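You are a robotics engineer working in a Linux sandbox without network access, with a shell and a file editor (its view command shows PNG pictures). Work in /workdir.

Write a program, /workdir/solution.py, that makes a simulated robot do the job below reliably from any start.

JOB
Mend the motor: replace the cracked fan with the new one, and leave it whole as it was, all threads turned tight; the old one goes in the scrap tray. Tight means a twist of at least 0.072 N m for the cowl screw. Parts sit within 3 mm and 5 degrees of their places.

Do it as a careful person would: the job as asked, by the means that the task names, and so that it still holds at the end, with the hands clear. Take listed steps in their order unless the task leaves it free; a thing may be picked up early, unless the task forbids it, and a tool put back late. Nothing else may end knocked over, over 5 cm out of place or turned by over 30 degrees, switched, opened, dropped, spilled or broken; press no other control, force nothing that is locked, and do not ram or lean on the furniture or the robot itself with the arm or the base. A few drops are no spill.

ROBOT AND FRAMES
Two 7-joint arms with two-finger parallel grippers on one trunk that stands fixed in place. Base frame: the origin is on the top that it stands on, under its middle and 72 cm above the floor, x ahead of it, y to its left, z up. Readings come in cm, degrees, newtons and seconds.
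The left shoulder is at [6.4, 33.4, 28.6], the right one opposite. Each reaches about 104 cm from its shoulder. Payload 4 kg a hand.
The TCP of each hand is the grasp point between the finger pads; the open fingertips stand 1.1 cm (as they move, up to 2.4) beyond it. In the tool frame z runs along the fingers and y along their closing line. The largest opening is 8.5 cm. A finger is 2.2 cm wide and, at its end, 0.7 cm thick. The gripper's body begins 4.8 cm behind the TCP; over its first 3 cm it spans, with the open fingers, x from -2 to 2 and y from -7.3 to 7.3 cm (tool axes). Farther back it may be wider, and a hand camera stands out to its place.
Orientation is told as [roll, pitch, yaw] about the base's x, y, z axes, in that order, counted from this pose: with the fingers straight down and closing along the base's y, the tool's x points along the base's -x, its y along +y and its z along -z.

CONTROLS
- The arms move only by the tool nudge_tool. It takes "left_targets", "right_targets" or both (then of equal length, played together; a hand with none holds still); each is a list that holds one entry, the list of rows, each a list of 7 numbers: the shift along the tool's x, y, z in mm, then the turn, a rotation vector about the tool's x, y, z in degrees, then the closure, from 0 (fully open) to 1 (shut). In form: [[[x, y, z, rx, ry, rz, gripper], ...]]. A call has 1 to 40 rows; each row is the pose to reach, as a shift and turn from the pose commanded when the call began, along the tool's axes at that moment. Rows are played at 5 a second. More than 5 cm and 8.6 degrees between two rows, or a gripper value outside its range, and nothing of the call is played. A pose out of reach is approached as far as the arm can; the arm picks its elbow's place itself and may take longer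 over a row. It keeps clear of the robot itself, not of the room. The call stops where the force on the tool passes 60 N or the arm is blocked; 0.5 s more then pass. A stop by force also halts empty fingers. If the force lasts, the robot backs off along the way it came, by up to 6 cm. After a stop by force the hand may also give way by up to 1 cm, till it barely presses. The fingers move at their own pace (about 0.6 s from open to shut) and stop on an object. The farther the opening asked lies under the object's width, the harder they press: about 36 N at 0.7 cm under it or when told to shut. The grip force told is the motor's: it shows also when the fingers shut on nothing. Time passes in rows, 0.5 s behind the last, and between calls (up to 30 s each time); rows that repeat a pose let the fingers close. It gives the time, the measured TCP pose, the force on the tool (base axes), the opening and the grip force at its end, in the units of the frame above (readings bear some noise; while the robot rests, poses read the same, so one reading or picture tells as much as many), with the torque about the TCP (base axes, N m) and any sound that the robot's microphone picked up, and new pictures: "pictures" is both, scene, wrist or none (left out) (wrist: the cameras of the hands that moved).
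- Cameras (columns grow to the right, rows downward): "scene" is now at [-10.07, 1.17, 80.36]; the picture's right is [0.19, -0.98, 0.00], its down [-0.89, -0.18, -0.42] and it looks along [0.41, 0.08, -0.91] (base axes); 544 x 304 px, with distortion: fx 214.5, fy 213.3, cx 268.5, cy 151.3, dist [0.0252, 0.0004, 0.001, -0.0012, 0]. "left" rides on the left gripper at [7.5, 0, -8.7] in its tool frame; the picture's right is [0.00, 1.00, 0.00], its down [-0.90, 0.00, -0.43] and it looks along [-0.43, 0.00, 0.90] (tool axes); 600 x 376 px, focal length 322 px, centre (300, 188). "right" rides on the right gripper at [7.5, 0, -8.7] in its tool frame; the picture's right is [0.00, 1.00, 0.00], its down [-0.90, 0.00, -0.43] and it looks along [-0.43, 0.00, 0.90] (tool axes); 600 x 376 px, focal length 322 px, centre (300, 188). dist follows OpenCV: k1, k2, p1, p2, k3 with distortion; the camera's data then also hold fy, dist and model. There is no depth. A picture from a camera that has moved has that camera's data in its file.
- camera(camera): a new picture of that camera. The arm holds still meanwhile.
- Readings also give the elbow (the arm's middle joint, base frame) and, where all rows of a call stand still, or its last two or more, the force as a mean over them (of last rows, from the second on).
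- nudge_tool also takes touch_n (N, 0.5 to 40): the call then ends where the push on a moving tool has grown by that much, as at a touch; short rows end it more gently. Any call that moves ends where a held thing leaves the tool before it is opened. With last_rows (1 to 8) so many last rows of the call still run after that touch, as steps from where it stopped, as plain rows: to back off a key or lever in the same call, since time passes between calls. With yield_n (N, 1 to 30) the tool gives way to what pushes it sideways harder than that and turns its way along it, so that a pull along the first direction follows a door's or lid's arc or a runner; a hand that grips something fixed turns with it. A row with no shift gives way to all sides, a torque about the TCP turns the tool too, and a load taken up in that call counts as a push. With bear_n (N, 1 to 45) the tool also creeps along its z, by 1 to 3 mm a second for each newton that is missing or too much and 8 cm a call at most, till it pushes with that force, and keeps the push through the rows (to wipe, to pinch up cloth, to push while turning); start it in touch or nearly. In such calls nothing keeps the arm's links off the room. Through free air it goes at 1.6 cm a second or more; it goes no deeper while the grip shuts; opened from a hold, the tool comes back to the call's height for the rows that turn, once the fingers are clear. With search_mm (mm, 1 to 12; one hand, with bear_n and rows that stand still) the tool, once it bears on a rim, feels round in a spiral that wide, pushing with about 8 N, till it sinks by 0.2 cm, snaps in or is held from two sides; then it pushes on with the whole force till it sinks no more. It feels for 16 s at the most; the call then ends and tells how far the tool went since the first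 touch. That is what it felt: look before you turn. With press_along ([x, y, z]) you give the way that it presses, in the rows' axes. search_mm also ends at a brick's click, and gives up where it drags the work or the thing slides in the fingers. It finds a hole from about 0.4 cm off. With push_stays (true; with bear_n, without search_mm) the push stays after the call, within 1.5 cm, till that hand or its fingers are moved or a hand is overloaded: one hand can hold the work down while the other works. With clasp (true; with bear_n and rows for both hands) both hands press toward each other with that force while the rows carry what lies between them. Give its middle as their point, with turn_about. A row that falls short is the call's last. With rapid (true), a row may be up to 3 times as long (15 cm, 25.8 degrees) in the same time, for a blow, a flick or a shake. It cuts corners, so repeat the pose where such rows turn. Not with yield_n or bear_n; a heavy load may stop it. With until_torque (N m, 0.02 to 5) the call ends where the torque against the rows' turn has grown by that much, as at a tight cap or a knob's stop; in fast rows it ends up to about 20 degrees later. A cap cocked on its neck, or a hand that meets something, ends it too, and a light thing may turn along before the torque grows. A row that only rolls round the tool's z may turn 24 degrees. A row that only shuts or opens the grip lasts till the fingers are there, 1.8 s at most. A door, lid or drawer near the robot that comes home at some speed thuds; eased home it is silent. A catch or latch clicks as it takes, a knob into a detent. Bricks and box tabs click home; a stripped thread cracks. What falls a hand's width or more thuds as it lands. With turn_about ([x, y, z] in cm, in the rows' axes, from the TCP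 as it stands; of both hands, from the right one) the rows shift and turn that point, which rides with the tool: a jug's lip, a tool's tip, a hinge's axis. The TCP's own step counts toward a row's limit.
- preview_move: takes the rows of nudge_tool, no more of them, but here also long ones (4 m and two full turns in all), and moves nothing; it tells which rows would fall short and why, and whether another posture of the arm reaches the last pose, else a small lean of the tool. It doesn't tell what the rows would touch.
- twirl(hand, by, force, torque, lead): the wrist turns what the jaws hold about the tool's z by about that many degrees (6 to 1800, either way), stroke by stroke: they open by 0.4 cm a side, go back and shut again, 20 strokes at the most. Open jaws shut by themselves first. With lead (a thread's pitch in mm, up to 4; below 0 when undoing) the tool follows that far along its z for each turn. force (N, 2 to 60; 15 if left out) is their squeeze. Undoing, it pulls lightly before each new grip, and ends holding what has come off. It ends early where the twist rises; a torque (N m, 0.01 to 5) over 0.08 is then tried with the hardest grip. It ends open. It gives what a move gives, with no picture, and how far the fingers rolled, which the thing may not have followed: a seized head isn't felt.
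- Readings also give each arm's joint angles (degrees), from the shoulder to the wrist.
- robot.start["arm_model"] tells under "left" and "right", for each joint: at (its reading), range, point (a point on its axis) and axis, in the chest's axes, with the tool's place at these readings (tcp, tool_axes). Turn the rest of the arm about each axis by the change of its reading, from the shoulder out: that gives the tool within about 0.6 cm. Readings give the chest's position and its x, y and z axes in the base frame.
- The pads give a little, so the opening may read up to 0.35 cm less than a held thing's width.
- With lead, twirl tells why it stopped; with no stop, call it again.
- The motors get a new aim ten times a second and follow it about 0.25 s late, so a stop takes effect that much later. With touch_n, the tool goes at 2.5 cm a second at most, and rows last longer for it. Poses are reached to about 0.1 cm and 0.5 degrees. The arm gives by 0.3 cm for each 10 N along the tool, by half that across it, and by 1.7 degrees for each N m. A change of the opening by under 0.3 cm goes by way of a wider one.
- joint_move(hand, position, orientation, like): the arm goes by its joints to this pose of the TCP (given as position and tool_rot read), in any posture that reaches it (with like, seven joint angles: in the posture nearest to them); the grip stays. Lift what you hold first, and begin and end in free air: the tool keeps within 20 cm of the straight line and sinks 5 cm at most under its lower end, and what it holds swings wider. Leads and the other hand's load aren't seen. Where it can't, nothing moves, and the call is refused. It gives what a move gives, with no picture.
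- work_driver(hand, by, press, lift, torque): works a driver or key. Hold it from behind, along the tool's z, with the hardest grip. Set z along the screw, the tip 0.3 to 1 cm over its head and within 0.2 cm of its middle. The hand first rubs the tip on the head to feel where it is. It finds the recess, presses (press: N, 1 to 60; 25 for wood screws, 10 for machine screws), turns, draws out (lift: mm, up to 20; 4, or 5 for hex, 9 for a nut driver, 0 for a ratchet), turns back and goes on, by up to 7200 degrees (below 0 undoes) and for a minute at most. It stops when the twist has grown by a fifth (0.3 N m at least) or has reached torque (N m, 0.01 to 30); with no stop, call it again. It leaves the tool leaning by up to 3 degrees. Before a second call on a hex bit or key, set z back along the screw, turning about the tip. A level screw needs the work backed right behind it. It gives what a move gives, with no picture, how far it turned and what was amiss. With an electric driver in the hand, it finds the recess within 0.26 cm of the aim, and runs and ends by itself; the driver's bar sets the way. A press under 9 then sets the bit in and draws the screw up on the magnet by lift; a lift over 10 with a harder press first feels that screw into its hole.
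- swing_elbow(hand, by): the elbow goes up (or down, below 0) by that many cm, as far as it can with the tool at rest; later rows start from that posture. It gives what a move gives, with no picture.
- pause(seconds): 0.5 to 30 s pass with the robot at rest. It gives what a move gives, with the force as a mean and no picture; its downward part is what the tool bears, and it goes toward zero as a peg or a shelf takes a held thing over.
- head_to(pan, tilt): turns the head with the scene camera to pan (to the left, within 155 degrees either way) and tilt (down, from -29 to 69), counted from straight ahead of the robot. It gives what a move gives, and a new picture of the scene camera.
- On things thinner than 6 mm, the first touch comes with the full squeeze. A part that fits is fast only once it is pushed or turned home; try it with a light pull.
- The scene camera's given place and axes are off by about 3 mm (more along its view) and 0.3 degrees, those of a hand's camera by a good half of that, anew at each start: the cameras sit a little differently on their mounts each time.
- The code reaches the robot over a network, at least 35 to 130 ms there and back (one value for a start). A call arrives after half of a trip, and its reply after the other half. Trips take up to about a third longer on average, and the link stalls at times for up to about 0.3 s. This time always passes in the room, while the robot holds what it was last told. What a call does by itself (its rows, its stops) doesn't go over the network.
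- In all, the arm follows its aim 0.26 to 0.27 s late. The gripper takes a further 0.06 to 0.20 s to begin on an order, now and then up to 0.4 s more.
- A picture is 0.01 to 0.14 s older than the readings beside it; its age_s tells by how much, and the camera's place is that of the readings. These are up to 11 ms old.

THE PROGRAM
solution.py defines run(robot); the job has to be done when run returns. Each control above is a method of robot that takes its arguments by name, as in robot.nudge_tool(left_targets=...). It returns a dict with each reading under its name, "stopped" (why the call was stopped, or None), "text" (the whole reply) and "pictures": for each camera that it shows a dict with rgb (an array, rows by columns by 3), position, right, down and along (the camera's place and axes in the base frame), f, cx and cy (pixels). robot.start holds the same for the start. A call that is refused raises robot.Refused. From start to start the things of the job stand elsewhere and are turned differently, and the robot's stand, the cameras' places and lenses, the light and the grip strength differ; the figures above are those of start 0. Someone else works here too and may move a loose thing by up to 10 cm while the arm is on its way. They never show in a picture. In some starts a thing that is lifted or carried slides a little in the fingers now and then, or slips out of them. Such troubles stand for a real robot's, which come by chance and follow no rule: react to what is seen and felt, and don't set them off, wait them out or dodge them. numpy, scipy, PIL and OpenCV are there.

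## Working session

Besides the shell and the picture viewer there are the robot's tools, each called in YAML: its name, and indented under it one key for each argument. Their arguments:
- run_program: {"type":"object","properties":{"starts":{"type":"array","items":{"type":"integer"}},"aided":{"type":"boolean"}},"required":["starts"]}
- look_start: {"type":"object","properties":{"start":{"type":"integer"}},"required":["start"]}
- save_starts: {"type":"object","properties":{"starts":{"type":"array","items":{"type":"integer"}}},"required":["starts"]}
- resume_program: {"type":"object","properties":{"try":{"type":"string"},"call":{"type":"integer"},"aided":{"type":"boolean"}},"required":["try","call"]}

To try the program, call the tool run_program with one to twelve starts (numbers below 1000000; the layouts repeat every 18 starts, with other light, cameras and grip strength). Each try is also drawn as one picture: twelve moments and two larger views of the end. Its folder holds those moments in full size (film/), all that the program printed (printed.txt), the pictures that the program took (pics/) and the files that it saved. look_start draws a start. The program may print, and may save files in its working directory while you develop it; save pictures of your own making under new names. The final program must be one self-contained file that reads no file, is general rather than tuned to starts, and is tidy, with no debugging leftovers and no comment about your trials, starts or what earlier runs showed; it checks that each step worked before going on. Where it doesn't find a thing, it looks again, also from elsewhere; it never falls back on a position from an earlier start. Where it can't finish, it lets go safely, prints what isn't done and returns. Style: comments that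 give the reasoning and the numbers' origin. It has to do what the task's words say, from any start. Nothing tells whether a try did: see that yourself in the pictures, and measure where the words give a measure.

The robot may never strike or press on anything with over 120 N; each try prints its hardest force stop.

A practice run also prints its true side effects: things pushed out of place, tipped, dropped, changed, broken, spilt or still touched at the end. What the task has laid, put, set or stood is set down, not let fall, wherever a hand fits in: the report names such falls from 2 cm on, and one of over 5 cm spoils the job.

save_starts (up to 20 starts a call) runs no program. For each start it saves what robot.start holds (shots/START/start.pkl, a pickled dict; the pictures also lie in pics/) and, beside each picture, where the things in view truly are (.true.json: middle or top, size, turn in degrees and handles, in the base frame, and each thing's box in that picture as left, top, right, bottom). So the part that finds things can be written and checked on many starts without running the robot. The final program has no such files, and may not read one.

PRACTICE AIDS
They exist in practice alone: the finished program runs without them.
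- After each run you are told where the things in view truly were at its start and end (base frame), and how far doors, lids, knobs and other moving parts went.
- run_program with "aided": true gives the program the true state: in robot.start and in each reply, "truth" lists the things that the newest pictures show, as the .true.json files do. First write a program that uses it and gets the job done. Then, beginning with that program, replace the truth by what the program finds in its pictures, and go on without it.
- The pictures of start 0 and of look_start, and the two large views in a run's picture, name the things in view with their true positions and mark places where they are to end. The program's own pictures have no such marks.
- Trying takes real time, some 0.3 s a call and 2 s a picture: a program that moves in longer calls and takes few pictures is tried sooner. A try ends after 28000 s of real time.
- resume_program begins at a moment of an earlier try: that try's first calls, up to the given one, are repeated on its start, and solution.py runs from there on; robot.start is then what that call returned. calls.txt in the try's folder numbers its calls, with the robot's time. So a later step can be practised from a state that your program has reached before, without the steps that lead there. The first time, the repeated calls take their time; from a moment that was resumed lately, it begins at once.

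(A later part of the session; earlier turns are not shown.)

```bash
cd /workdir; ls; ls dev | head -100; wc -l src/*; cat src/0_head.py src/a_geometry.py src/b_picture.py
```

```text
dev
pics
runs
shots
solution.py
src
start0
v
base.py
bundle.py
cal.pkl
crop.py
ed.py
geo.py
heads.pkl
heads2.pkl
inject.py
kin.py
lib0.py
log.py
lr.sh
m1.py
m2.py
m3.py
mk.sh
mkinj.sh
mkres.sh
odd.py
old_aided_solution.py
p.py
pk.py
res.py
s1.py
s10.py
s11.py
s2.py
s3.py
s4.py
s5.py
s6.py
s7.py
s8.py
s9.py
shapes.py
sheet.py
src_v1
src_v2
src_v3
stub.py
t1.py
t10.py
t11.py
t12.py
t13.py
t14.py
t15.py
t16.py
t17.py
t18.py
t19.py
t2.py
t20.py
t21.py
t22.py
t23.py
t24.py
t25.py
t26.py
t27.py
t28.py
t29.py
t3.py
t30.py
t31.py
t32.py
t33.py
t4.py
t5.py
t6.py
t7.py
t8.py
t9.py
v1.py
v2.py
v3.py
v4.py
v5.py
v6.py
v7.py
v8.py
v9.py
    9 src/0_head.py
  109 src/a_geometry.py
  143 src/b_picture.py
  352 src/c_vision.py
  228 src/d_arm.py
  714 src/e_job.py
   19 src/f_run.py
 1574 total
"""Replaces the cracked fan of a motor that stands upright on a bench.

The two cowl screws are undone with the electric driver, the cowl is laid aside, the cracked fan
goes into the scrap tray and the new one onto the shaft. Then the cowl is put back, its screws are
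tightened, and the driver is returned to its stand. Things are found by their colours and measured
by fitting their edges in the hand cameras' pictures.

Lengths are in cm and angles in degrees, in the base frame unless told otherwise.
"""
import cv2
import numpy as np
from scipy.ndimage import maximum_filter1d
from scipy.optimize import least_squares
from scipy.spatial.transform import Rotation

# ------------------------------------------------------------------------------------ geometry

UP = np.array([0.0, 0.0, 1.0])


class Trouble(Exception):
    """A step that can't be made to work."""


class Short(Trouble):
    """A pose that the arm doesn't get to."""


class Stuck(Trouble):
    """A part that should be loose doesn't come off."""


class Slipped(Exception):
    """What an arm carried has left its fingers."""

    def __init__(self, arm):
        super().__init__(f'the {arm.load.name} slipped out of the fingers')
        self.arm = arm


def wrap(angle, period=360.0):
    return (angle + period / 2) % period - period / 2


def either_way(heading, near):
    """The heading or its opposite, whichever is closer to near."""
    return near - wrap(near - heading, 180)


def direction(angle):
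    return np.array([np.cos(np.radians(angle)), np.sin(np.radians(angle)), 0.0])


def angle_of(vector):
    return np.degrees(np.arctan2(vector[..., 1], vector[..., 0]))


def apart(a, b):
    """Distance as seen from above."""
    return np.linalg.norm(np.asarray(a)[..., :2] - np.asarray(b)[..., :2], axis=-1)


def rotation(vector):
    return Rotation.from_rotvec(vector, degrees=True).as_matrix()


def rotation_vector(matrix):
    return Rotation.from_matrix(matrix).as_rotvec(degrees=True)


class Pose:
    """A frame: its origin p, and its axes as the columns of R."""

    def __init__(self, p=(0, 0, 0), R=np.eye(3)):
        self.p, self.R = np.array(p, float), np.array(R, float)

    def __call__(self, points):
        return np.asarray(points, float) @ self.R.T + self.p

    def __matmul__(self, other):
        return Pose(self(other.p), self.R @ other.R)

    def inverse(self):
        return Pose(-self.R.T @ self.p, self.R.T)

    def shifted(self, by):
        return Pose(self.p + by, self.R)

    def changed(self, by):
        """Shifted by by[:3] along its own axes and turned by by[3:] about them."""
        return self @ Pose(by[:3], rotation(by[3:]))

    @property
    def lean(self):
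        """Rotation vector that tips the vertical onto the z axis, be that up or down."""
        axis = np.cross(UP, self.R[:, 2] * np.sign(self.R[2, 2]))
        size = np.linalg.norm(axis)
        return axis * np.degrees(np.arcsin(min(size, 1))) / max(size, 1e-9)

    @property
    def tilt(self):
        return np.linalg.norm(self.lean)

    @property
    def heading(self):
        """Where the x axis points once the lean is taken out. A hand's camera is on that side."""
        return angle_of(rotation(-self.lean) @ self.R[:, 0])


def standing(p, heading):
    """Frame of a thing that stands upright."""
    return Pose(p, rotation(UP * heading))


def hanging(p, heading, lean=(0, 0, 0)):
    """Frame of a hand with its fingers down."""
    return Pose(p, rotation(lean) @ rotation(UP * heading) @ np.diag([1.0, -1.0, -1.0]))


# ------------------------------------------------------------------------------------ pictures

# Colours are told apart in the plane of log(R/G) and log(B/G), where light and shade drop out
# and a camera's cast is a shift by 0.1 at most: hue range in degrees, least distance from grey.
HUES = {'green': (185, 232, 0.2), 'blue': (100, 152, 0.35), 'red': (-18, 14, 0.5),
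        'orange': (-66, -18, 0.27)}


class Picture:
    """A picture with its camera's place. For a hand camera, that is put right by the error of
    its mount, as far as the arm knows it by now."""

    def __init__(self, data, arm=None):
        self.arm = arm
        # The fingertips are about 13 cm from the lens, so each cm of opening frees 12 px a side.
        self.gap = 12.0 * arm.read('width') if arm else np.inf
        self.rgb = cv2.GaussianBlur(data['rgb'].astype(np.float32), (0, 0), 0.6)
        self.given = Pose(data['position'], np.array([data['right'], data['down'], data['along']]).T)
        self.focal = np.array([data['f'], data.get('fy', data['f'])])
        self.centre = np.array([data['cx'], data['cy']])
        self.dist = np.array(data.get('dist', np.zeros(5)), float)
        red, green, blue = np.moveaxis(self.rgb + 4, 2, 0)
        a, b = np.log(red / green), np.log(blue / green)
        hue, strength = np.degrees(np.arctan2(b, a)), np.hypot(a, b)
        self.masks = {name: ((hue - low) % 360 < high - low) & (strength > least)
                      for name, (low, high, least) in HUES.items()}
        # Black and white are judged against the bench, which takes the exposure out.
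        bench = self.masks['green']
        self.level = np.median(green[bench] if bench.sum() > 2000 else green)
        self.masks['white'] = (strength < 0.25) & (red > 0.8 * self.level)
        self.masks['dark'] = np.maximum(red, green) < 0.75 * self.level

    @property
    def camera(self):
        return self.given.changed(self.arm.mount) if self.arm else self.given

    def project(self, points, camera=None):
        """Pixels of points; those behind or far beside the camera come out far off the picture."""
        local = (camera or self.camera).inverse()(points)
        x, y = np.moveaxis(local[..., :2] / np.maximum(local[..., 2:], 1e-3), -1, 0)
        r2 = np.minimum(x * x + y * y, 3.0)
        k1, k2, p1, p2, k3 = self.dist
        scale = 1 + r2 * (k1 + r2 * (k2 + r2 * k3))
        bent = np.stack([x * scale + 2 * p1 * x * y + p2 * (r2 + 2 * x * x),
                         y * scale + 2 * p2 * x * y + p1 * (r2 + 2 * y * y)], -1)
        return np.where(r2[..., None] < 3.0, bent * self.focal + self.centre, -1e4)

    def sees(self, pixels, margin=2):
        """Whether pixels lie in the picture and are not behind the hand's own fingers, which
        fill its lower part except for the gap between them."""
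        rows, columns = self.rgb.shape[:2]
        x, y = pixels[..., 0], pixels[..., 1]
        inside = (x >= margin) & (x < columns - margin) & (y >= margin) & (y < rows - margin)
        return inside & ((y < 0.56 * rows) | (np.abs(x - self.centre[0]) < self.gap))

    def colours(self, pixels):
        """Colours between the pixels' centres, as shares of the bench's brightness."""
        grid = pixels.reshape(-1, pixels.shape[-2], 2).astype(np.float32)
        found = cv2.remap(self.rgb, grid, None, cv2.INTER_LINEAR, borderMode=cv2.BORDER_REPLICATE)
        return found.reshape(pixels.shape[:-1] + (3,)) / self.level

    def shows(self, colour, pixels):
        mask = self.masks[colour]
        x = np.clip(np.rint(pixels[..., 0]).astype(int), 0, mask.shape[1] - 1)
        y = np.clip(np.rint(pixels[..., 1]).astype(int), 0, mask.shape[0] - 1)
        return mask[y, x]


TRAY_HEIGHT = 4.0


class Bench:
    """Map of the bench in 1 cm cells: where it is bare, and how high things stand on it."""

    UNKNOWN_HEIGHT = 27.0       # as high as the tallest thing here, the standing leaflet

    def __init__(self):
        x, y = np.meshgrid(np.arange(-60.0, 111), np.arange(-105.0, 106), indexing='ij')
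        self.cells = np.stack([x, y, 0 * x], -1)
        self.bare = np.zeros(x.shape, bool)
        self.red = np.zeros(x.shape, bool)      # only the tray is red
        self.steepness = np.zeros(x.shape)
        self.things = {}        # name: (place, radius, height) of what has been recognised

    def add(self, picture):
        """The steepest view of a cell decides, as it is the least hidden and can't look in under
        anything. Older views count for a little less, as things may be moved."""
        pixels = picture.project(self.cells)
        rays = self.cells - picture.camera.p
        steepness = -rays[..., 2] / np.linalg.norm(rays, axis=-1)
        # The scene camera has the arms in its way, so it only fills in.
        steepness *= 1.0 if picture.arm else 0.6
        bare = picture.shows('green', pixels)
        self.steepness *= 0.995
        better = picture.sees(pixels) & (steepness > self.steepness) & (bare | bool(picture.arm))
        self.bare[better], self.steepness[better] = bare[better], steepness[better]
        self.red[better] = picture.shows('red', pixels)[better]

    def forget(self, name):
        """A thing has been taken. If it stood on the bench itself, that is bare there now."""
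        place, radius, _ = self.things.pop(name)
        if place[2] < 0.2:
            self.bare |= (apart(self.cells, place) < radius + 0.5) & ~self.red

    def heights(self):
        """What is not bare counts as tall, unless it is a known thing or lies off the bench."""
        taken = (~self.bare & ~self.red).astype(np.uint8)
        _, labels, stats, _ = cv2.connectedComponentsWithStats(self.bare.astype(np.uint8))
        outline = np.zeros_like(taken)
        if len(stats) > 1:
            largest = (labels == 1 + stats[1:, cv2.CC_STAT_AREA].argmax()).astype(np.uint8)
            cv2.fillConvexPoly(outline, cv2.convexHull(cv2.findNonZero(largest)), 1)
        taken &= cv2.erode(outline, np.ones((7, 7)))
        for place, radius, height in self.things.values():
            taken[apart(self.cells, place) < radius + 0.3 * height] = 0     # with what it hides
        heights = self.UNKNOWN_HEIGHT * cv2.morphologyEx(taken, cv2.MORPH_OPEN, np.ones((5, 5)))
        heights[self.red] = np.maximum(heights[self.red], TRAY_HEIGHT)
        for place, radius, height in self.things.values():
            near = apart(self.cells, place) < radius
            heights[near] = np.maximum(heights[near], height)
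        return heights

    def back(self, front):
        """The way across the bench toward its back, given a place near its front edge."""
        bare = self.cells[self.bare & (apart(self.cells, front) < 45)]
        middle, (length, width), angle = cv2.minAreaRect(bare[:, :2].astype(np.float32))
        across = direction(angle + 90 * (length > width))
        return across * np.sign((np.r_[middle, 0] - front) @ across)

    def index(self, points):
        cell = np.rint(np.asarray(points)[..., :2] - self.cells[0, 0, :2]).astype(int)
        return tuple(np.moveaxis(np.clip(cell, 0, np.array(self.bare.shape) - 1), -1, 0))

    def room(self, taken):
        """Each cell's distance from the nearest taken one."""
        return cv2.distanceTransform((~taken).astype(np.uint8), cv2.DIST_L2, cv2.DIST_MASK_PRECISE)

    def tops(self, points, radius):
        """For each point, how high things stand within radius of it."""
        heights = self.heights()
        return np.array([heights[apart(self.cells, p) <= radius].max(initial=0) for p in points])
```

```bash
cd /workdir; cat src/c_vision.py
```

```text
# ------------------------------------------------------------------------------ fitting shapes

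def stroke(start, end, count):
    """Points on a straight line, short of its ends, and the way along it."""
    start, end = np.array(start, float), np.array(end, float)
    shares = (np.arange(count)[:, None] + 1) / (count + 1)
    return start + shares * (end - start), np.tile((end - start) / np.linalg.norm(end - start), (count, 1))


def join(lines):
    return tuple(map(np.concatenate, zip(*lines)))


def ring(radius, z, count):
    angles = (np.arange(count) + 0.5) * 360 / count
    return (np.array([radius * direction(a) + z * UP for a in angles]),
            np.array([direction(a + 90) for a in angles]))


def spokes(inner, outer, z, number, count):
    return join(stroke(inner * direction(a) + z * UP, outer * direction(a) + z * UP, count)
                for a in np.arange(number) * 360 / number)


def oblong(x, y, z, count):
    corners = np.array([[x, -y, z], [x, y, z], [-x, y, z], [-x, -y, z]])
    return join(stroke(corners[i - 1], corners[i], count) for i in range(4))


def edge(line, colour, frame=Pose()):
    """The border of a face that lies to the left of the line and has more of that colour than
    what lies beyond. The face looks along the z axis of frame."""
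    points, along = line
    count = len(points)
    return (frame(points), along @ frame.R.T, np.tile(frame.R[:, 2], (count, 1)),
            np.tile(np.array(colour, float), (count, 1)), np.zeros(count))


def bar(line, width, colour=(0, 0, 0)):
    """A thin bar. Without a colour, it only has to differ alike from both its sides."""
    return edge(line, colour)[:4] + (np.full(len(line[0]), width),)


class Shape:
    """The edges and bars that a thing shows, as points in its own frame. Unless it is signed, an
    edge counts whichever side has more of its colour."""

    CLEAR = 0.08    # contrast that counts as seen: several times the grain of the worst camera

    def __init__(self, *marks, signed=True):
        self.points, self.along, self.facing, self.colour, self.width = join(marks)
        self.signed = signed

    def drawn(self, picture, pose):
        """Where the marks would be: pixels, the way across them, how far to both sides their
        contrast is taken, and whether the camera can see them."""
        points = pose(self.points)
        pixels = picture.project(points)
        along = picture.project(pose(self.points + 0.02 * self.along)) - pixels
        along /= np.linalg.norm(along, axis=1, keepdims=True) + 1e-9
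        rays = picture.camera.p - points
        distance = np.linalg.norm(rays, axis=1)
        facing = np.sum(rays * (self.facing @ pose.R.T), 1) > 0.08 * distance
        sides = 1.0 + 0.5 * self.width * picture.focal[0] / distance
        return pixels, along[:, ::-1] * [1, -1], sides, facing & picture.sees(pixels, 4)

    def contrast(self, picture, pixels, across, sides):
        middle = picture.colours(pixels)
        left, right = (picture.colours(pixels + way * across * sides[:, None]) for way in (1, -1))
        ridge = np.sqrt(np.maximum(np.sum((middle - left) * (middle - right), -1), 0))
        ridge *= np.sum((2 * middle - left - right) * self.colour, -1) >= 0
        step = np.sum((left - right) * self.colour, -1)
        return np.where(self.width > 0, ridge, step if self.signed else np.abs(step))

    def slide(self, picture, poses, reach):
        """Slides the drawing of each pose over the picture, by up to reach pixels. Returns the
        pose and the shift that fit best. A mark that should show but doesn't counts against."""
        steps = np.arange(-reach, reach + 0.1)
        shifts = np.stack(np.meshgrid(steps, steps), -1).reshape(-1, 1, 2)
        best = (-np.inf,)
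        for pose in poses:
            pixels, across, sides, shown = self.drawn(picture, pose)
            contrast = np.maximum(self.contrast(picture, pixels + shifts, across, sides), 0)
            scores = (np.tanh(contrast / (2 * self.CLEAR)) - 0.3) @ shown
            if scores.max() > best[0]:
                best = (scores.max(), pose, shifts[scores.argmax(), 0])
        return best[1:]

    def match(self, picture, pose, reach, shift=0):
        """Looks across each mark for its place, to a fraction of a pixel. Returns these places,
        the way across, and a weight from 1 (just where expected) to 0 (not found)."""
        pixels, across, sides, shown = self.drawn(picture, pose)
        steps = np.arange(-reach, reach + 0.1, 0.25)[:, None]
        contrast = self.contrast(picture, pixels + shift + steps[..., None] * across, across, sides)
        peak = (contrast * (1 - 0.5 * (steps / reach) ** 2)).argmax(0)
        height = contrast[peak, np.arange(len(peak))]
        crest = np.maximum(contrast - 0.7 * height, 0) * (np.abs(steps - steps[peak, 0]) < 1.3)
        offset = np.sum(crest * steps, 0) / (crest.sum(0) + 1e-9)
        found = shown & (height > self.CLEAR) & (height > 1.05 * np.maximum(contrast[0], contrast[-1]))
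        return pixels + shift + across * offset[:, None], across, found / (1 + (3 * offset / reach) ** 2)

    def fit(self, pictures, placed, spread, shift=0):
        """Least squares for the unknowns of placed, which gives the thing's pose for each picture.
        spread is how far each may be from 0. Returns them, and the share of marks that agree."""
        unknown = np.zeros(len(spread))
        for reach in (4.0, 3.0, 2.0, 2.0, 2.0):
            matches = [self.match(picture, pose, reach, shift)
                       for picture, pose in zip(pictures, placed(unknown * spread))]
            shift = 0

            def misses(guess):
                return np.concatenate([0.5 * guess] + [
                    np.sum((picture.project(pose(self.points)) - places) * across, 1) * np.sqrt(weights)
                    for picture, pose, (places, across, weights)
                    in zip(pictures, placed(guess * spread), matches)])
            unknown = least_squares(misses, unknown, method='lm').x
        shown = sum(self.drawn(picture, pose)[3].sum() for picture, pose in zip(pictures, placed(unknown * spread)))
        return unknown * spread, sum(np.sum(weights > 0.4) for _, _, weights in matches) / max(shown, 20)

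    def place(self, picture, poses, reach, spread, pivot=Pose()):
        """The best of poses, refined. It may shift along and turn about the axes of pivot, a frame
        that rides with it, as far as spread says."""
        pose, shift = self.slide(picture, poses, reach)

        def placed(change):
            return [(pose @ pivot).changed(change) @ pivot.inverse()]
        change, share = self.fit([picture], placed, np.array(spread, float), shift)
        return placed(change)[0], share


def spots(pictures, looks, near, within, lift=0.0):
    """Likely places of a thing that stands lift above the bench, the best first, with a score up
    to 1. Each entry of looks is a colour that has to show (or with 'not' must not), at some height,
    between two radii around the thing's axis. The shares multiply, so no colour alone makes a find.
    The pictures' scores are averaged, which peaks at the right lift."""
    step = 0.5
    offsets = np.arange(-within - 15, within + 15, step)
    cells = np.stack(np.meshgrid(near[0] + offsets, near[1] + offsets, [lift]), -1)[:, :, 0]

    def share(picture, unseen, colour, z, inner, outer):
        pixels = picture.project(cells + z * UP)
        shows = picture.shows(colour.split()[-1], pixels) ^ colour.startswith('not')
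        shows = np.where(picture.sees(pixels), shows, unseen).astype(np.float32)
        radii = step * np.hypot(*np.indices((2 * int(outer / step) + 1,) * 2) - int(outer / step))
        kernel = ((radii >= inner) & (radii <= outer)).astype(np.float32)
        return cv2.filter2D(shows, -1, kernel / kernel.sum())
    # The first colour has to be in view. The others get some benefit of the doubt.
    doubts = [0.0] + [0.5 if inner else 0.15 for _, _, inner, _ in looks[1:]]
    scores = np.mean([np.prod([share(picture, doubt, *look) for doubt, look in zip(doubts, looks)], 0)
                      for picture in pictures], 0) * (apart(cells, near) < within)
    found = []
    while len(found) < 3 and scores.max() > 0.08:
        found.append((scores.max(), cells[np.unravel_index(scores.argmax(), scores.shape)]))
        scores[apart(cells, found[-1][1]) < 8] = 0
    return found


# ----------------------------------------------------------------------------------- the things
# Sizes are measured from hand camera pictures of the parts, to about 0.02 cm for the marks.

SCREW_OUT, SCREW_TOP = 5.8, 13.2    # tight screw heads: from the axis along the ears, and height
LUG_END = 6.9                       # the lugs under the ears end this far from the axis
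HEAD_HANGING, HEAD_STANDING = 0.75, 1.3     # over the cowl's foot: a loose screw in the air, on its thread
COWL_DEPTH = 3.15                   # from the cowl's foot up to the underside of its grille
STAND_TOP, TRAY_FLOOR = 7.0, 0.4
RED, GREY = np.array([1.0, 0, 0]), np.full(3, 1 / 3)
FREE = (1, 1, 1, 10, 10, 10)        # how far a fit may shift and turn a thing that can lie anyhow
FALLEN_LEAST = 0.45                 # seen aslant, a part hides up to half of its own marks


def grille(z, colour=(0, 0, 0)):
    return bar(join([ring(2.87, z, 36), ring(3.66, z, 44), spokes(2.2, 4.2, z, 6, 6)]), 0.2, colour)


def wall(z, way):
    """The cowl's outline: its foot on the side that faces the camera, its top on the other."""
    points, along, _, colour, width = edge(ring(4.59, z, 50), (0, -1, 0))
    return points, along, way * points * [1, 1, 0] / 4.59, colour, width


def around(line, colour, number, frame=Pose()):
    return [edge(line, colour, standing((0, 0, 0), a) @ frame) for a in np.arange(number) * 360 / number]


def prong(root, end, half_width, z, count):
    corners = [[root, -half_width, z], [end, -half_width, z], [end, half_width, z], [root, half_width, z]]
    return join(stroke(a, b, count) for a, b in zip(corners, corners[1:]))


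def fan_marks(against_bench):
    """Disc, hub, bore and ten blades. The bore is shorter along x, as the shaft is along the ears."""
    return (edge(ring(3.6, 0.22, 50), against_bench), edge(ring(1.19, 2.2, 16), GREY),
            edge(oblong(0.32, 0.435, 2.2, 5), -GREY), bar(spokes(2.1, 3.5, 1.0, 10, 4), 0.12, GREY))


class Kind:
    """A kind of thing. Its frame has its origin in the middle of its foot, with z up. All kinds
    look the same after half a turn."""

    def __init__(self, name, looks, shape, least, radius, height, foot=0.0, round_=True,
                 give=(1, 1, 0, 0, 0, 10), seat=None, width=None, opening=None, grip_height=0.0):
        self.name, self.looks, self.shape = name, looks, shape
        self.least = least      # share of its marks that must agree; wrong fits stay below it
        self.radius, self.height, self.round = radius, height, round_
        self.foot, self.seat = foot, seat   # the height of its origin off the motor, and on it
        self.give = give        # how far a fit off the motor may shift (cm) and turn it (degrees)
        self.width, self.opening, self.grip_height = width, opening, grip_height

    def best_fit(self, picture, poses, leeway, give):
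        """The pose that fits best within leeway cm of one of poses, however it is turned, and the
        share of the marks that agree."""
        distance = np.linalg.norm(poses[0]([0, 0, self.height]) - picture.camera.p)
        # A round thing's middle shows at any turn. The turn comes next, and is chosen once more
        # when all else fits, as only a few marks tell one blade or spoke from the next.
        for step, reach in ((180 if self.round else 6, np.ceil(leeway * picture.focal[0] / distance)),
                            (4, 2), (12 if self.round else 90, 0)):
            turned = [pose.changed([0, 0, 0, 0, 0, a]) for pose in poses for a in range(0, 180, step)]
            pose, share = self.shape.place(picture, turned, reach, give, Pose(UP * self.grip_height))
            poses = [pose]
        return pose, share

    def fitted(self, picture, poses, leeway, give):
        pose, share = self.best_fit(picture, poses, leeway, give)
        return pose if share >= self.least else None

    def find(self, picture, near, within):
        """Its pose if it stands upright within so many cm of near, or None."""
        for _, place in spots([picture], self.looks, near, within):
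            # The colours tell its middle to about a seventh of its size.
            pose = self.fitted(picture, [standing(place + self.foot * UP, 0)], 0.6 + 0.2 * self.radius, self.give)
            if pose:
                return pose
        return None

    def fallen(self, pictures, near, perches):
        """Its pose if it lies within 14 cm of near, on or against whatever is there, or None.
        One picture has no depth, and among so many leans it shows chance fits. So the colours in
        several tell the height, and what fits in one is refined and judged in all. Perches are
        places where it may have got caught, and where colours tell little."""
        middle = UP * self.looks[0][1]
        leans = [tilt * direction(a) for tilt in range(0, 76, 15) for a in np.linspace(0, 360, 1 + tilt // 4, False)]
        found = [spot for lift in np.arange(0.3, 17, 1.3) for spot in spots(pictures, self.looks[:2], near, 14, lift)]
        places = [(place, 0.9) for _, place in sorted(found, key=lambda spot: -spot[0])[:5]]
        best, most = None, FALLEN_LEAST
        for place, leeway in places + [(place, 1.8) for place in perches if apart(place, near) < 10]:
            poses = [Pose(place + middle, rotation(lean)) @ Pose(-middle) for lean in leans]
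            for picture in pictures:
                pose, _ = self.best_fit(picture, poses, leeway, FREE)
                change, share = self.shape.fit(pictures, lambda by: [pose.changed(by)] * len(pictures), np.array(FREE))
                pose = pose.changed(change)
                # A fit that is seen edge-on has too few marks to be trusted.
                if share > most and np.mean([self.shape.drawn(view, pose)[3] for view in pictures]) > 0.5:
                    best, most = pose, share
            if most > self.least + 0.1:
                break
        return best

    def on_motor(self, picture, motor):
        """Its pose if it is on the motor, be it home or lying askew on top, or None."""
        seat, give = motor.shifted(UP * self.seat), (0.5, 0.5, 0.5, 4, 4, 10)
        askew = [seat.changed([0, 0, z, x, y, 0]) for z in (0.7, 1.5, 2.3) for x in (-10, 0, 10) for y in (-10, 0, 10)]
        return self.fitted(picture, [seat], 0.5, give) or self.fitted(picture, askew, 1.5, give)

    def held(self, picture, hand, grip):
        """Its frame in the hand's frame, or None. The pads fix it along y, but between them it can
        slide and swing, so a poor fit is tried again from all such places."""
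        pads = Pose([0, 0, 1.5])
        slid = [[x, 0, z, 0, swing, 0] for x in np.arange(-0.6, 0.7, 0.3) for z in np.arange(-0.3, 1.6, 0.3)
                for swing in np.arange(-18, 19, 3)]
        best, most = None, 0.8 * self.least     # its outline may not show against what is behind it
        for changes, reach in (([np.zeros(6)], 8), (slid, 3)):
            poses = [(hand @ pads).changed(change) @ pads.inverse() @ grip for change in changes]
            pose, share = self.shape.place(picture, poses, reach, (0.3, 0.2, 0.3, 1, 3, 3), grip.inverse() @ pads)
            if share >= most:
                best, most = hand.inverse() @ pose, share
            if most >= self.least + 0.15:
                break
        return best


# The motor is known by its plate and by its cowl's grille high above that. x runs along the ears.
MOTOR = Kind('motor', [('orange', 1.2, 0, 8), ('green', 0, 10, 14), ('dark', 15.8, 0, 4.2)],
             Shape(edge(oblong(8.475, 7.475, 1.2, 30), RED), grille(15.8, (0, 0, 1))),
             least=0.55, radius=7.0, height=17.0, round_=False, give=(1, 1, 0.2, 0, 0, 10))
# Cowl and fans are held by the knob or hub, with the fingertips 0.2 cm short of grille or blades.
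COWL = Kind('cowl', [('dark', 2.5, 0, 4.5), ('not green', 4.6, 0, 1.2), ('not dark', 2.5, 6.5, 8),
                     ('green', 0, 7.5, 9)],
            Shape(grille(3.35), wall(0.2, 1), wall(3.16, -1),
                  *around(prong(4.9, 6.72, 0.96, 0.3, 4), (0, -1, 0), 2)),
            least=0.45, radius=6.8, height=4.6, seat=12.4, width=2.8, opening=4.6, grip_height=6.0)
FAN = dict(radius=3.7, height=2.2, seat=12.9, width=2.4, opening=4.2, grip_height=3.7)
NEW_FAN = Kind('new fan', [('white', 0.6, 0, 3.4), ('not white', 0, 4.2, 5.5), ('green', 0, 4.2, 5.5)],
               Shape(*fan_marks(RED)), least=0.6, **FAN)
# The cracked fan is redder than the bench, but less red than the tray.
OLD_FAN = Kind('cracked fan', [('orange', 0.6, 0, 3.4), ('not orange', 0, 4.2, 5.5)],
               Shape(*fan_marks((1, -1, 0)), signed=False), least=0.5, **FAN)
# The driver's origin is its bit's tip. Black pads face along x, a white cross is on top, and the
# way bar runs along y. In its stand it may lean by 2 degrees.
PAD = Pose((2.124, 0, 15.71), rotation([0, 90, 0]))
DRIVER = Kind('driver', [('blue', 12.5, 0, 2), ('blue', 17, 0, 2), ('blue', 22, 0, 2), ('not blue', 17, 3.5, 6),
                         ('green', 0, 10, 14)],
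              Shape(*around(oblong(3.225, 1.29, 0, 14), (0, 0, -1), 2, PAD),
                    *around(prong(0.11, 0.5, 0.11, 21.9, 2), RED, 4)),
              least=0.7, radius=3.2, height=21.9, foot=0.8, round_=False, give=(1, 1, 0.1, 1.5, 1.5, 10),
              width=4.2, opening=6.6, grip_height=18.6)
TRAY = Kind('scrap tray', [('red', 3, 0, 8), ('not red', 3, 9.5, 12)],
            Shape(edge(oblong(8, 7, TRAY_HEIGHT, 16), (1, -1, 0))),
            least=0.55, radius=7.0, height=TRAY_HEIGHT, round_=False, give=(1, 1, 0.3, 0, 0, 10))
FAN_IN_TRAY = [('orange', 1.0, 0, 3.4), ('red', TRAY_FLOOR, 4.2, 5.0)]
STAND_HOLE = Shape(edge(ring(0.47, STAND_TOP, 24), -GREY))
SCREW_HEAD = Shape(edge(ring(0.4, 0, 24), GREY))


def screws_offset(picture, cowl):
    """By how much the hanging screws are off the middle of the ears' holes, on average."""
    middles = [cowl @ Pose([side * SCREW_OUT, 0, HEAD_HANGING]) for side in (1, -1)]
    fits = [SCREW_HEAD.place(picture, [middle], 4, (0.3, 0.3, 0, 0, 0, 0)) for middle in middles]
    return np.mean([(head.p - middle.p) * (share > 0.4) for middle, (head, share) in zip(middles, fits)], 0)


def screws_stand(picture, cowl, hanging_free):
    """Whether both loose screws are upright in the cowl's ears. Their heads (0.45 cm in radius)
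    are then brighter than the ear all round, within the 0.2 cm that the holes give them: 1.7 times
    or more when they hang, 1.6 times on the thread. A screw that leans shows under 1.35."""
    steps = np.arange(-0.2, 0.21, 0.05)
    top = HEAD_HANGING if hanging_free else HEAD_STANDING
    shifts = np.stack(np.meshgrid(steps, steps, [top]), -1).reshape(-1, 1, 3)

    def brightness(side, radius):
        points = cowl(shifts + [side * SCREW_OUT, 0, 0] + ring(radius, 0, 24)[0])
        return picture.colours(picture.project(points)).mean(-1) + 0.02
    ratios = [np.quantile(brightness(side, 0.3) / brightness(side, 0.52), 0.2, axis=1).max() for side in (1, -1)]
    return min(ratios) > (1.5 if hanging_free else 1.25)


def way_bar(picture, driver):
    """Whether the driver is set to drive in, and on which side (1 or -1 along its y) the bar
    sticks out; None if that doesn't show. It drives in with the green end pushed in, and then the
    red end sticks out. Glare may pale the end, so it is told by how it differs from all beside it."""
    def tints(places):
        pixels = picture.project(driver([[[0, side * y, z] for y, z in places] for side in (1, -1)]))
        colours = np.log(picture.colours(pixels) + 0.04)
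        return colours - colours.mean(-1, keepdims=True)
    ends = tints([(2.9, z) for z in np.linspace(9.2, 10.8, 9)])
    beside = tints([(2.9, 8.0), (3.8, 9.0), (3.8, 10.0), (3.8, 11.0), (3.2, 12.0)])
    odd = np.linalg.norm(ends[:, :, None] - beside[:, None], axis=-1).min(2).mean(1)
    if odd.max() < 0.05 + 2 * odd.min():
        return None
    red, green, _ = ends[odd.argmax()].mean(0)
    return red > green, 1 - 2 * odd.argmax()
```

```bash
cd /workdir; cat src/d_arm.py src/f_run.py
```

```text
# ---------------------------------------------------------------------------------------- arms

# From arm_model: the links' lengths up to the TCP. An elbow that bends by 2 to 145 degrees keeps
# the wrist 24.3 to 73.5 cm from the shoulder.
UPPER_ARM, FOREARM, HAND_LENGTH = 42.1, 31.4, 31.0
NEAREST, FARTHEST = 24.3, 73.5
TOP_HEIGHT = 49.0       # higher up, the wrist can't keep the fingers pointing down
FINGER_DEPTH = 2.4      # the fingertips stand up to this far beyond the TCP
CAMERA_OUT = 10.5       # how far the hand camera sticks out sideways ...
CAMERA_UP = 6.0         # ... from this far above the TCP on
WIDEST = 8.5
LEVEL_TOOL = np.diag([-1.0, 1.0, -1.0])     # the tool's axes at roll, pitch and yaw 0


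class Arm:
    """One arm. It works with the elbow up and the fingers down, so that its posture follows from
    the TCP's place and the hand's heading alone."""

    def __init__(self, job, name):
        self.job, self.robot, self.name = job, job.robot, name
        start = job.robot.start
        model = start['arm_model'][name]
        chest = Pose(start['chest position'], np.array(start['chest axes']).T)
        joints = chest(model['point'])
        self.shoulder = np.array([joints[0, 0], joints[0, 1], joints[1, 2]])
        self.swing_sign = np.sign(model['axis'][0][2])  # +1: joint 1 counts as bearings do
        self.closure = 0.0
        self.load = None        # the kind of part in the fingers ...
        self.grip = None        # ... and its frame in the tool's frame
        self.mount = np.zeros(6)
        self.calibrated = False

    def read(self, what):
        return np.array(self.job.readings[f'{self.name}_{what}'])

    @property
    def pose(self):
        turn = Rotation.from_euler('xyz', self.read('tool_rot'), degrees=True).as_matrix()
        return Pose(self.read('position'), turn @ LEVEL_TOOL)

    def bearing(self, p):
        return angle_of(np.asarray(p) - self.shoulder)

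    def twist(self, pose):
        """The last joint's angle in this pose; it is 0 with the camera away from the shoulder."""
        return wrap(pose.heading - self.bearing(pose.p))

    def slack(self, pose):
        """By how many cm the pose is within reach."""
        span = np.linalg.norm(pose([0, 0, -HAND_LENGTH]) - self.shoulder)
        return min(span - NEAREST, FARTHEST - span)

    def leaning(self, p, heading):
        """The most upright pose at p that is within reach: a lean moves the wrist in or out."""
        axis = direction(self.bearing(p) + 90)
        for tilt in sorted(np.arange(-24.0, 25.0), key=abs):
            pose = hanging(p, heading, axis * tilt)
            if self.slack(pose) >= 1.0:
                return pose
        return hanging(p, heading)

    def nudge(self, rows, **options):
        rows = [[float(x) for x in row] + [self.closure] for row in rows]
        reply = self.job.call('nudge_tool', **{f'{self.name}_targets': [rows]}, **options)
        if self.load and self.read('width') < self.load.width - 1.0:
            raise Slipped(self)
        return reply

    def rows_to(self, poses):
        steps = [self.pose.inverse() @ pose for pose in poses]
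        return [np.r_[step.p * 10, rotation_vector(step.R)] for step in steps]

    def follow(self, path, stride=4.0, **options):
        """Goes through the poses of path in even rows, with short ones at both ends so that
        nothing jerks. Returns why it was stopped, if it was."""
        path = [self.pose] + list(path)
        steps = [a.inverse() @ b for a, b in zip(path, path[1:])]
        turns = [rotation_vector(step.R) for step in steps]
        # Rows may differ by 5 cm and 8.6 degrees; 7 degrees leave room for the pose's error.
        marks = np.cumsum([0] + [max(np.linalg.norm(step.p) / stride, np.linalg.norm(turn) / 7, 1e-6)
                                 for step, turn in zip(steps, turns)])
        count = int(np.ceil(marks[-1]))
        paces = np.ones(count) if count < 3 else np.r_[0.35, np.ones(count), 0.35]
        poses = []
        for mark in np.cumsum(paces) / paces.sum() * marks[-1]:
            i = min(np.searchsorted(marks, mark) - 1, len(steps) - 1)
            share = (mark - marks[i]) / (marks[i + 1] - marks[i])
            poses.append(path[i].changed(np.r_[steps[i].p, turns[i]] * share))
        # 24 rows turn by less than half a turn, so a rotation vector can't be taken the other way.
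        for part in np.array_split(np.arange(len(poses)), np.ceil(len(poses) / 24)):
            stopped = self.nudge(self.rows_to([poses[i] for i in part]), **options)['stopped']
            if stopped:
                return stopped
        return None

    def is_at(self, pose):
        miss = self.pose.inverse() @ pose
        return np.linalg.norm(miss.p) < 1.5 and np.linalg.norm(rotation_vector(miss.R)) < 5

    def move(self, *path, stride=4.0, wary=False):
        """A move through free air, which has to arrive. If wary, its last leg ends at a touch.
        A low elbow may be in the trunk's way."""
        if wary:
            stopped = self.follow(path[:-1], stride) or self.follow(path[-1:], 1.0, touch_n=8.0)
        else:
            stopped = self.follow(path, stride)
        if not stopped and not self.is_at(path[-1]) and apart(self.pose.p, path[-1].p) < 3:
            self.raise_elbow()
            stopped = self.follow(path[-1:], stride)
        if stopped:
            raise Trouble(f'the {self.name} arm was stopped ({stopped})')
        if not self.is_at(path[-1]):
            raise Short(f"the {self.name} arm doesn't get there")

    def rise(self, by, stride=4.0):
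        self.move(self.pose.shifted(UP * by), stride=stride)

    def settle(self, goal, point=(0, 0, 0), within=0.06):
        """Brings a point that rides with the tool to where goal has it. Poses are reached to
        0.1 cm and 0.5 degrees only, but are read far better, so the miss is sent again. Small
        errors of angle are made up for by a shift, as the joints don't follow tiny turns."""
        for _ in range(6):
            now = self.pose
            miss = goal(point) - now(point)
            if np.linalg.norm(rotation_vector(now.R.T @ goal.R)) > 0.8 or np.linalg.norm(miss) > 1:
                self.follow([goal])
            elif np.linalg.norm(miss * [1, 1, 0.4]) > within:
                self.follow([now.shifted(miss)])
            else:
                break

    def feel(self, shift, newtons, stride=0.2):
        """Goes along shift in short rows till something is touched. Returns whether it was."""
        return bool(self.follow([self.pose.shifted(shift)], stride, touch_n=newtons))

    def bear(self, newtons, rows, roll=0.0, **options):
        """Presses along the tool's z for so many rows, rolling by roll degrees in each."""
        return self.nudge([[0, 0, 0, 0, 0, roll * (i + 1)] for i in range(rows)],
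                          bear_n=newtons, **options)

    def open_to(self, width):
        self.load = self.grip = None
        self.closure = 1 - width / WIDEST
        self.nudge([np.zeros(6)] * 2)

    def shut(self):
        self.closure = 1.0
        self.nudge([np.zeros(6)] * 2)
        return self.read('width')

    def raise_elbow(self):
        """With the hand near the shoulder, the elbow creeps sideways and down toward the trunk."""
        span = self.pose([0, 0, -HAND_LENGTH]) - self.shoulder
        length = np.linalg.norm(span)
        bend = np.arccos(min((UPPER_ARM ** 2 + length ** 2 - FOREARM ** 2) / (2 * UPPER_ARM * length), 1))
        highest = self.shoulder[2] + UPPER_ARM * np.sin(np.arcsin(span[2] / length) + bend)
        if highest - self.read('elbow')[2] > 5.0:
            self.job.call('swing_elbow', hand=self.name, by=25)

    def straighten(self):
        """Brings the arm into the plane through its shoulder and hand, with the last joint in the
        middle of its range. Left to itself the arm twists its upper arm and may end at a joint's
        limit. This is done high up, as a move by the joints may sag by 5 cm."""
        now = self.pose
        height = min(max(now.p[2], 40.0 + (self.grip.p[2] if self.load else 0)), TOP_HEIGHT)
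        self.follow([now.shifted(UP * (height - now.p[2]))])
        bearing = self.bearing(now.p)
        # Close to the shoulder the joints may find no way; further out they do.
        for out in (0, 6, 12):
            goal = self.leaning(np.r_[now.p[:2], height] + out * direction(bearing), bearing)
            turn = Rotation.from_matrix(goal.R @ LEVEL_TOOL).as_euler('xyz', degrees=True)
            try:
                self.job.call('joint_move', hand=self.name, position=goal.p.tolist(), orientation=turn.tolist(),
                              like=[float(self.swing_sign * bearing), 5, 0, 85, 0, 90, 0])
                return
            except self.robot.Refused:
                continue

    def route(self, start, end):
        """Points from start to end: the straight line, bent round the trunk and the shoulders."""
        line = np.linspace(start, end, int(apart(start, end) / 1.5) + 5)
        for centre, radius in self.job.pillars():
            radius = min(radius, apart(start, centre), apart(end, centre))
            if apart(line, centre).min() < radius - 0.2:
                inside = np.flatnonzero(apart(line, centre) < radius - 0.1)
                first, last = angle_of(line[[inside[0] - 1, inside[-1] + 1]] - centre)
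                # The first joint can't pass straight behind, so round the own shoulder no wrap.
                swing = last - first if centre is self.shoulder else wrap(last - first)
                arc = [centre + radius * direction(first + swing * share)
                       for share in np.linspace(0, 1, int(abs(swing) / 6) + 2)]
                line = np.vstack([line[:inside[0]], arc, line[inside[-1] + 1:]])
        return line

    def clearance(self, points):
        """The least height of the TCP over each point that leaves 2 cm under the hand (7.3 cm to
        each side), its camera and its load, and keeps the wrist far enough from the shoulder."""
        tops = self.job.bench.tops
        least = np.maximum(tops(points, 8.0) + FINGER_DEPTH, tops(points, CAMERA_OUT + 1.5) - CAMERA_UP)
        if self.load:
            least = np.maximum(least, tops(points, self.load.radius + 1.5) + self.grip.p[2] + 0.6)
        wrist = self.shoulder[2] + np.sqrt(np.maximum(NEAREST ** 2 - apart(points, self.shoulder) ** 2, 0))
        return np.minimum(np.maximum(least, wrist - HAND_LENGTH) + 2.0, TOP_HEIGHT)

    def travel(self, goal):
        """Up, across at a height that clears all on the way, and down to goal. Between things that
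        stand higher, the hand feels its way down."""
        self.job.make_way(self, self.route(self.pose.p, goal.p))
        joints = np.abs(self.read('joint angles'))
        # Joints 3 and 7 end at 175 degrees. A load is swung about only where it has to be.
        if joints[2] > (110 if self.load else 60) or max(joints[6], abs(self.twist(self.pose))) > 150:
            self.straighten()
        now = self.pose
        line = self.route(now.p, goal.p)
        least = maximum_filter1d(self.clearance(line), 3)
        heights = np.linspace(max(now.p[2], least.max()), max(goal.p[2], least.max()), len(line))
        if self.load:
            # A load goes up late and comes down early, so that it wouldn't have far to fall.
            before, ahead = np.maximum.accumulate(least), np.maximum.accumulate(least[::-1])[::-1]
            heights = np.maximum(np.minimum(before, ahead), min(now.p[2], goal.p[2]))
        path = [now.shifted(UP * max(heights[0] - now.p[2], 0))]
        for share, p, z in zip(np.linspace(0, 1, len(line)), line, heights):
            heading = self.bearing(p) + np.interp(share, [0, 1], [self.twist(now), self.twist(goal)])
            pose = hanging([p[0], p[1], z], heading, now.lean + share * (goal.lean - now.lean))
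            path.append(pose if self.slack(pose) >= 1.0 else self.leaning(pose.p, heading))
        self.move(*path, goal, stride=3.0 if self.load else 4.5, wary=goal.p[2] < least[-1] - 2.0)
        self.raise_elbow()



def run(robot):
    job = Job(robot)
    steps = [('find the motor, the driver, the new fan and the tray', job.survey),
             ('undo the cowl screws', job.loosen_screws),
             ('take the cowl off', job.remove_cowl),
             ('put the cracked fan in the scrap tray', job.scrap_old_fan),
             ('fit the new fan', job.fit_new_fan),
             ('put the cowl back', job.refit_cowl),
             ('tighten the cowl screws and put the driver back', job.tighten_screws)]
    for number, (_, step) in enumerate(steps):
        try:
            job.persist(step)
        except (Trouble, Slipped, robot.Refused) as trouble:
            print(f'Stopped: {trouble}. Not done:', '; '.join(name for name, _ in steps[number:]))
            job.let_go()
            return
    print('The motor is mended, and the cracked fan is in the scrap tray.')
```

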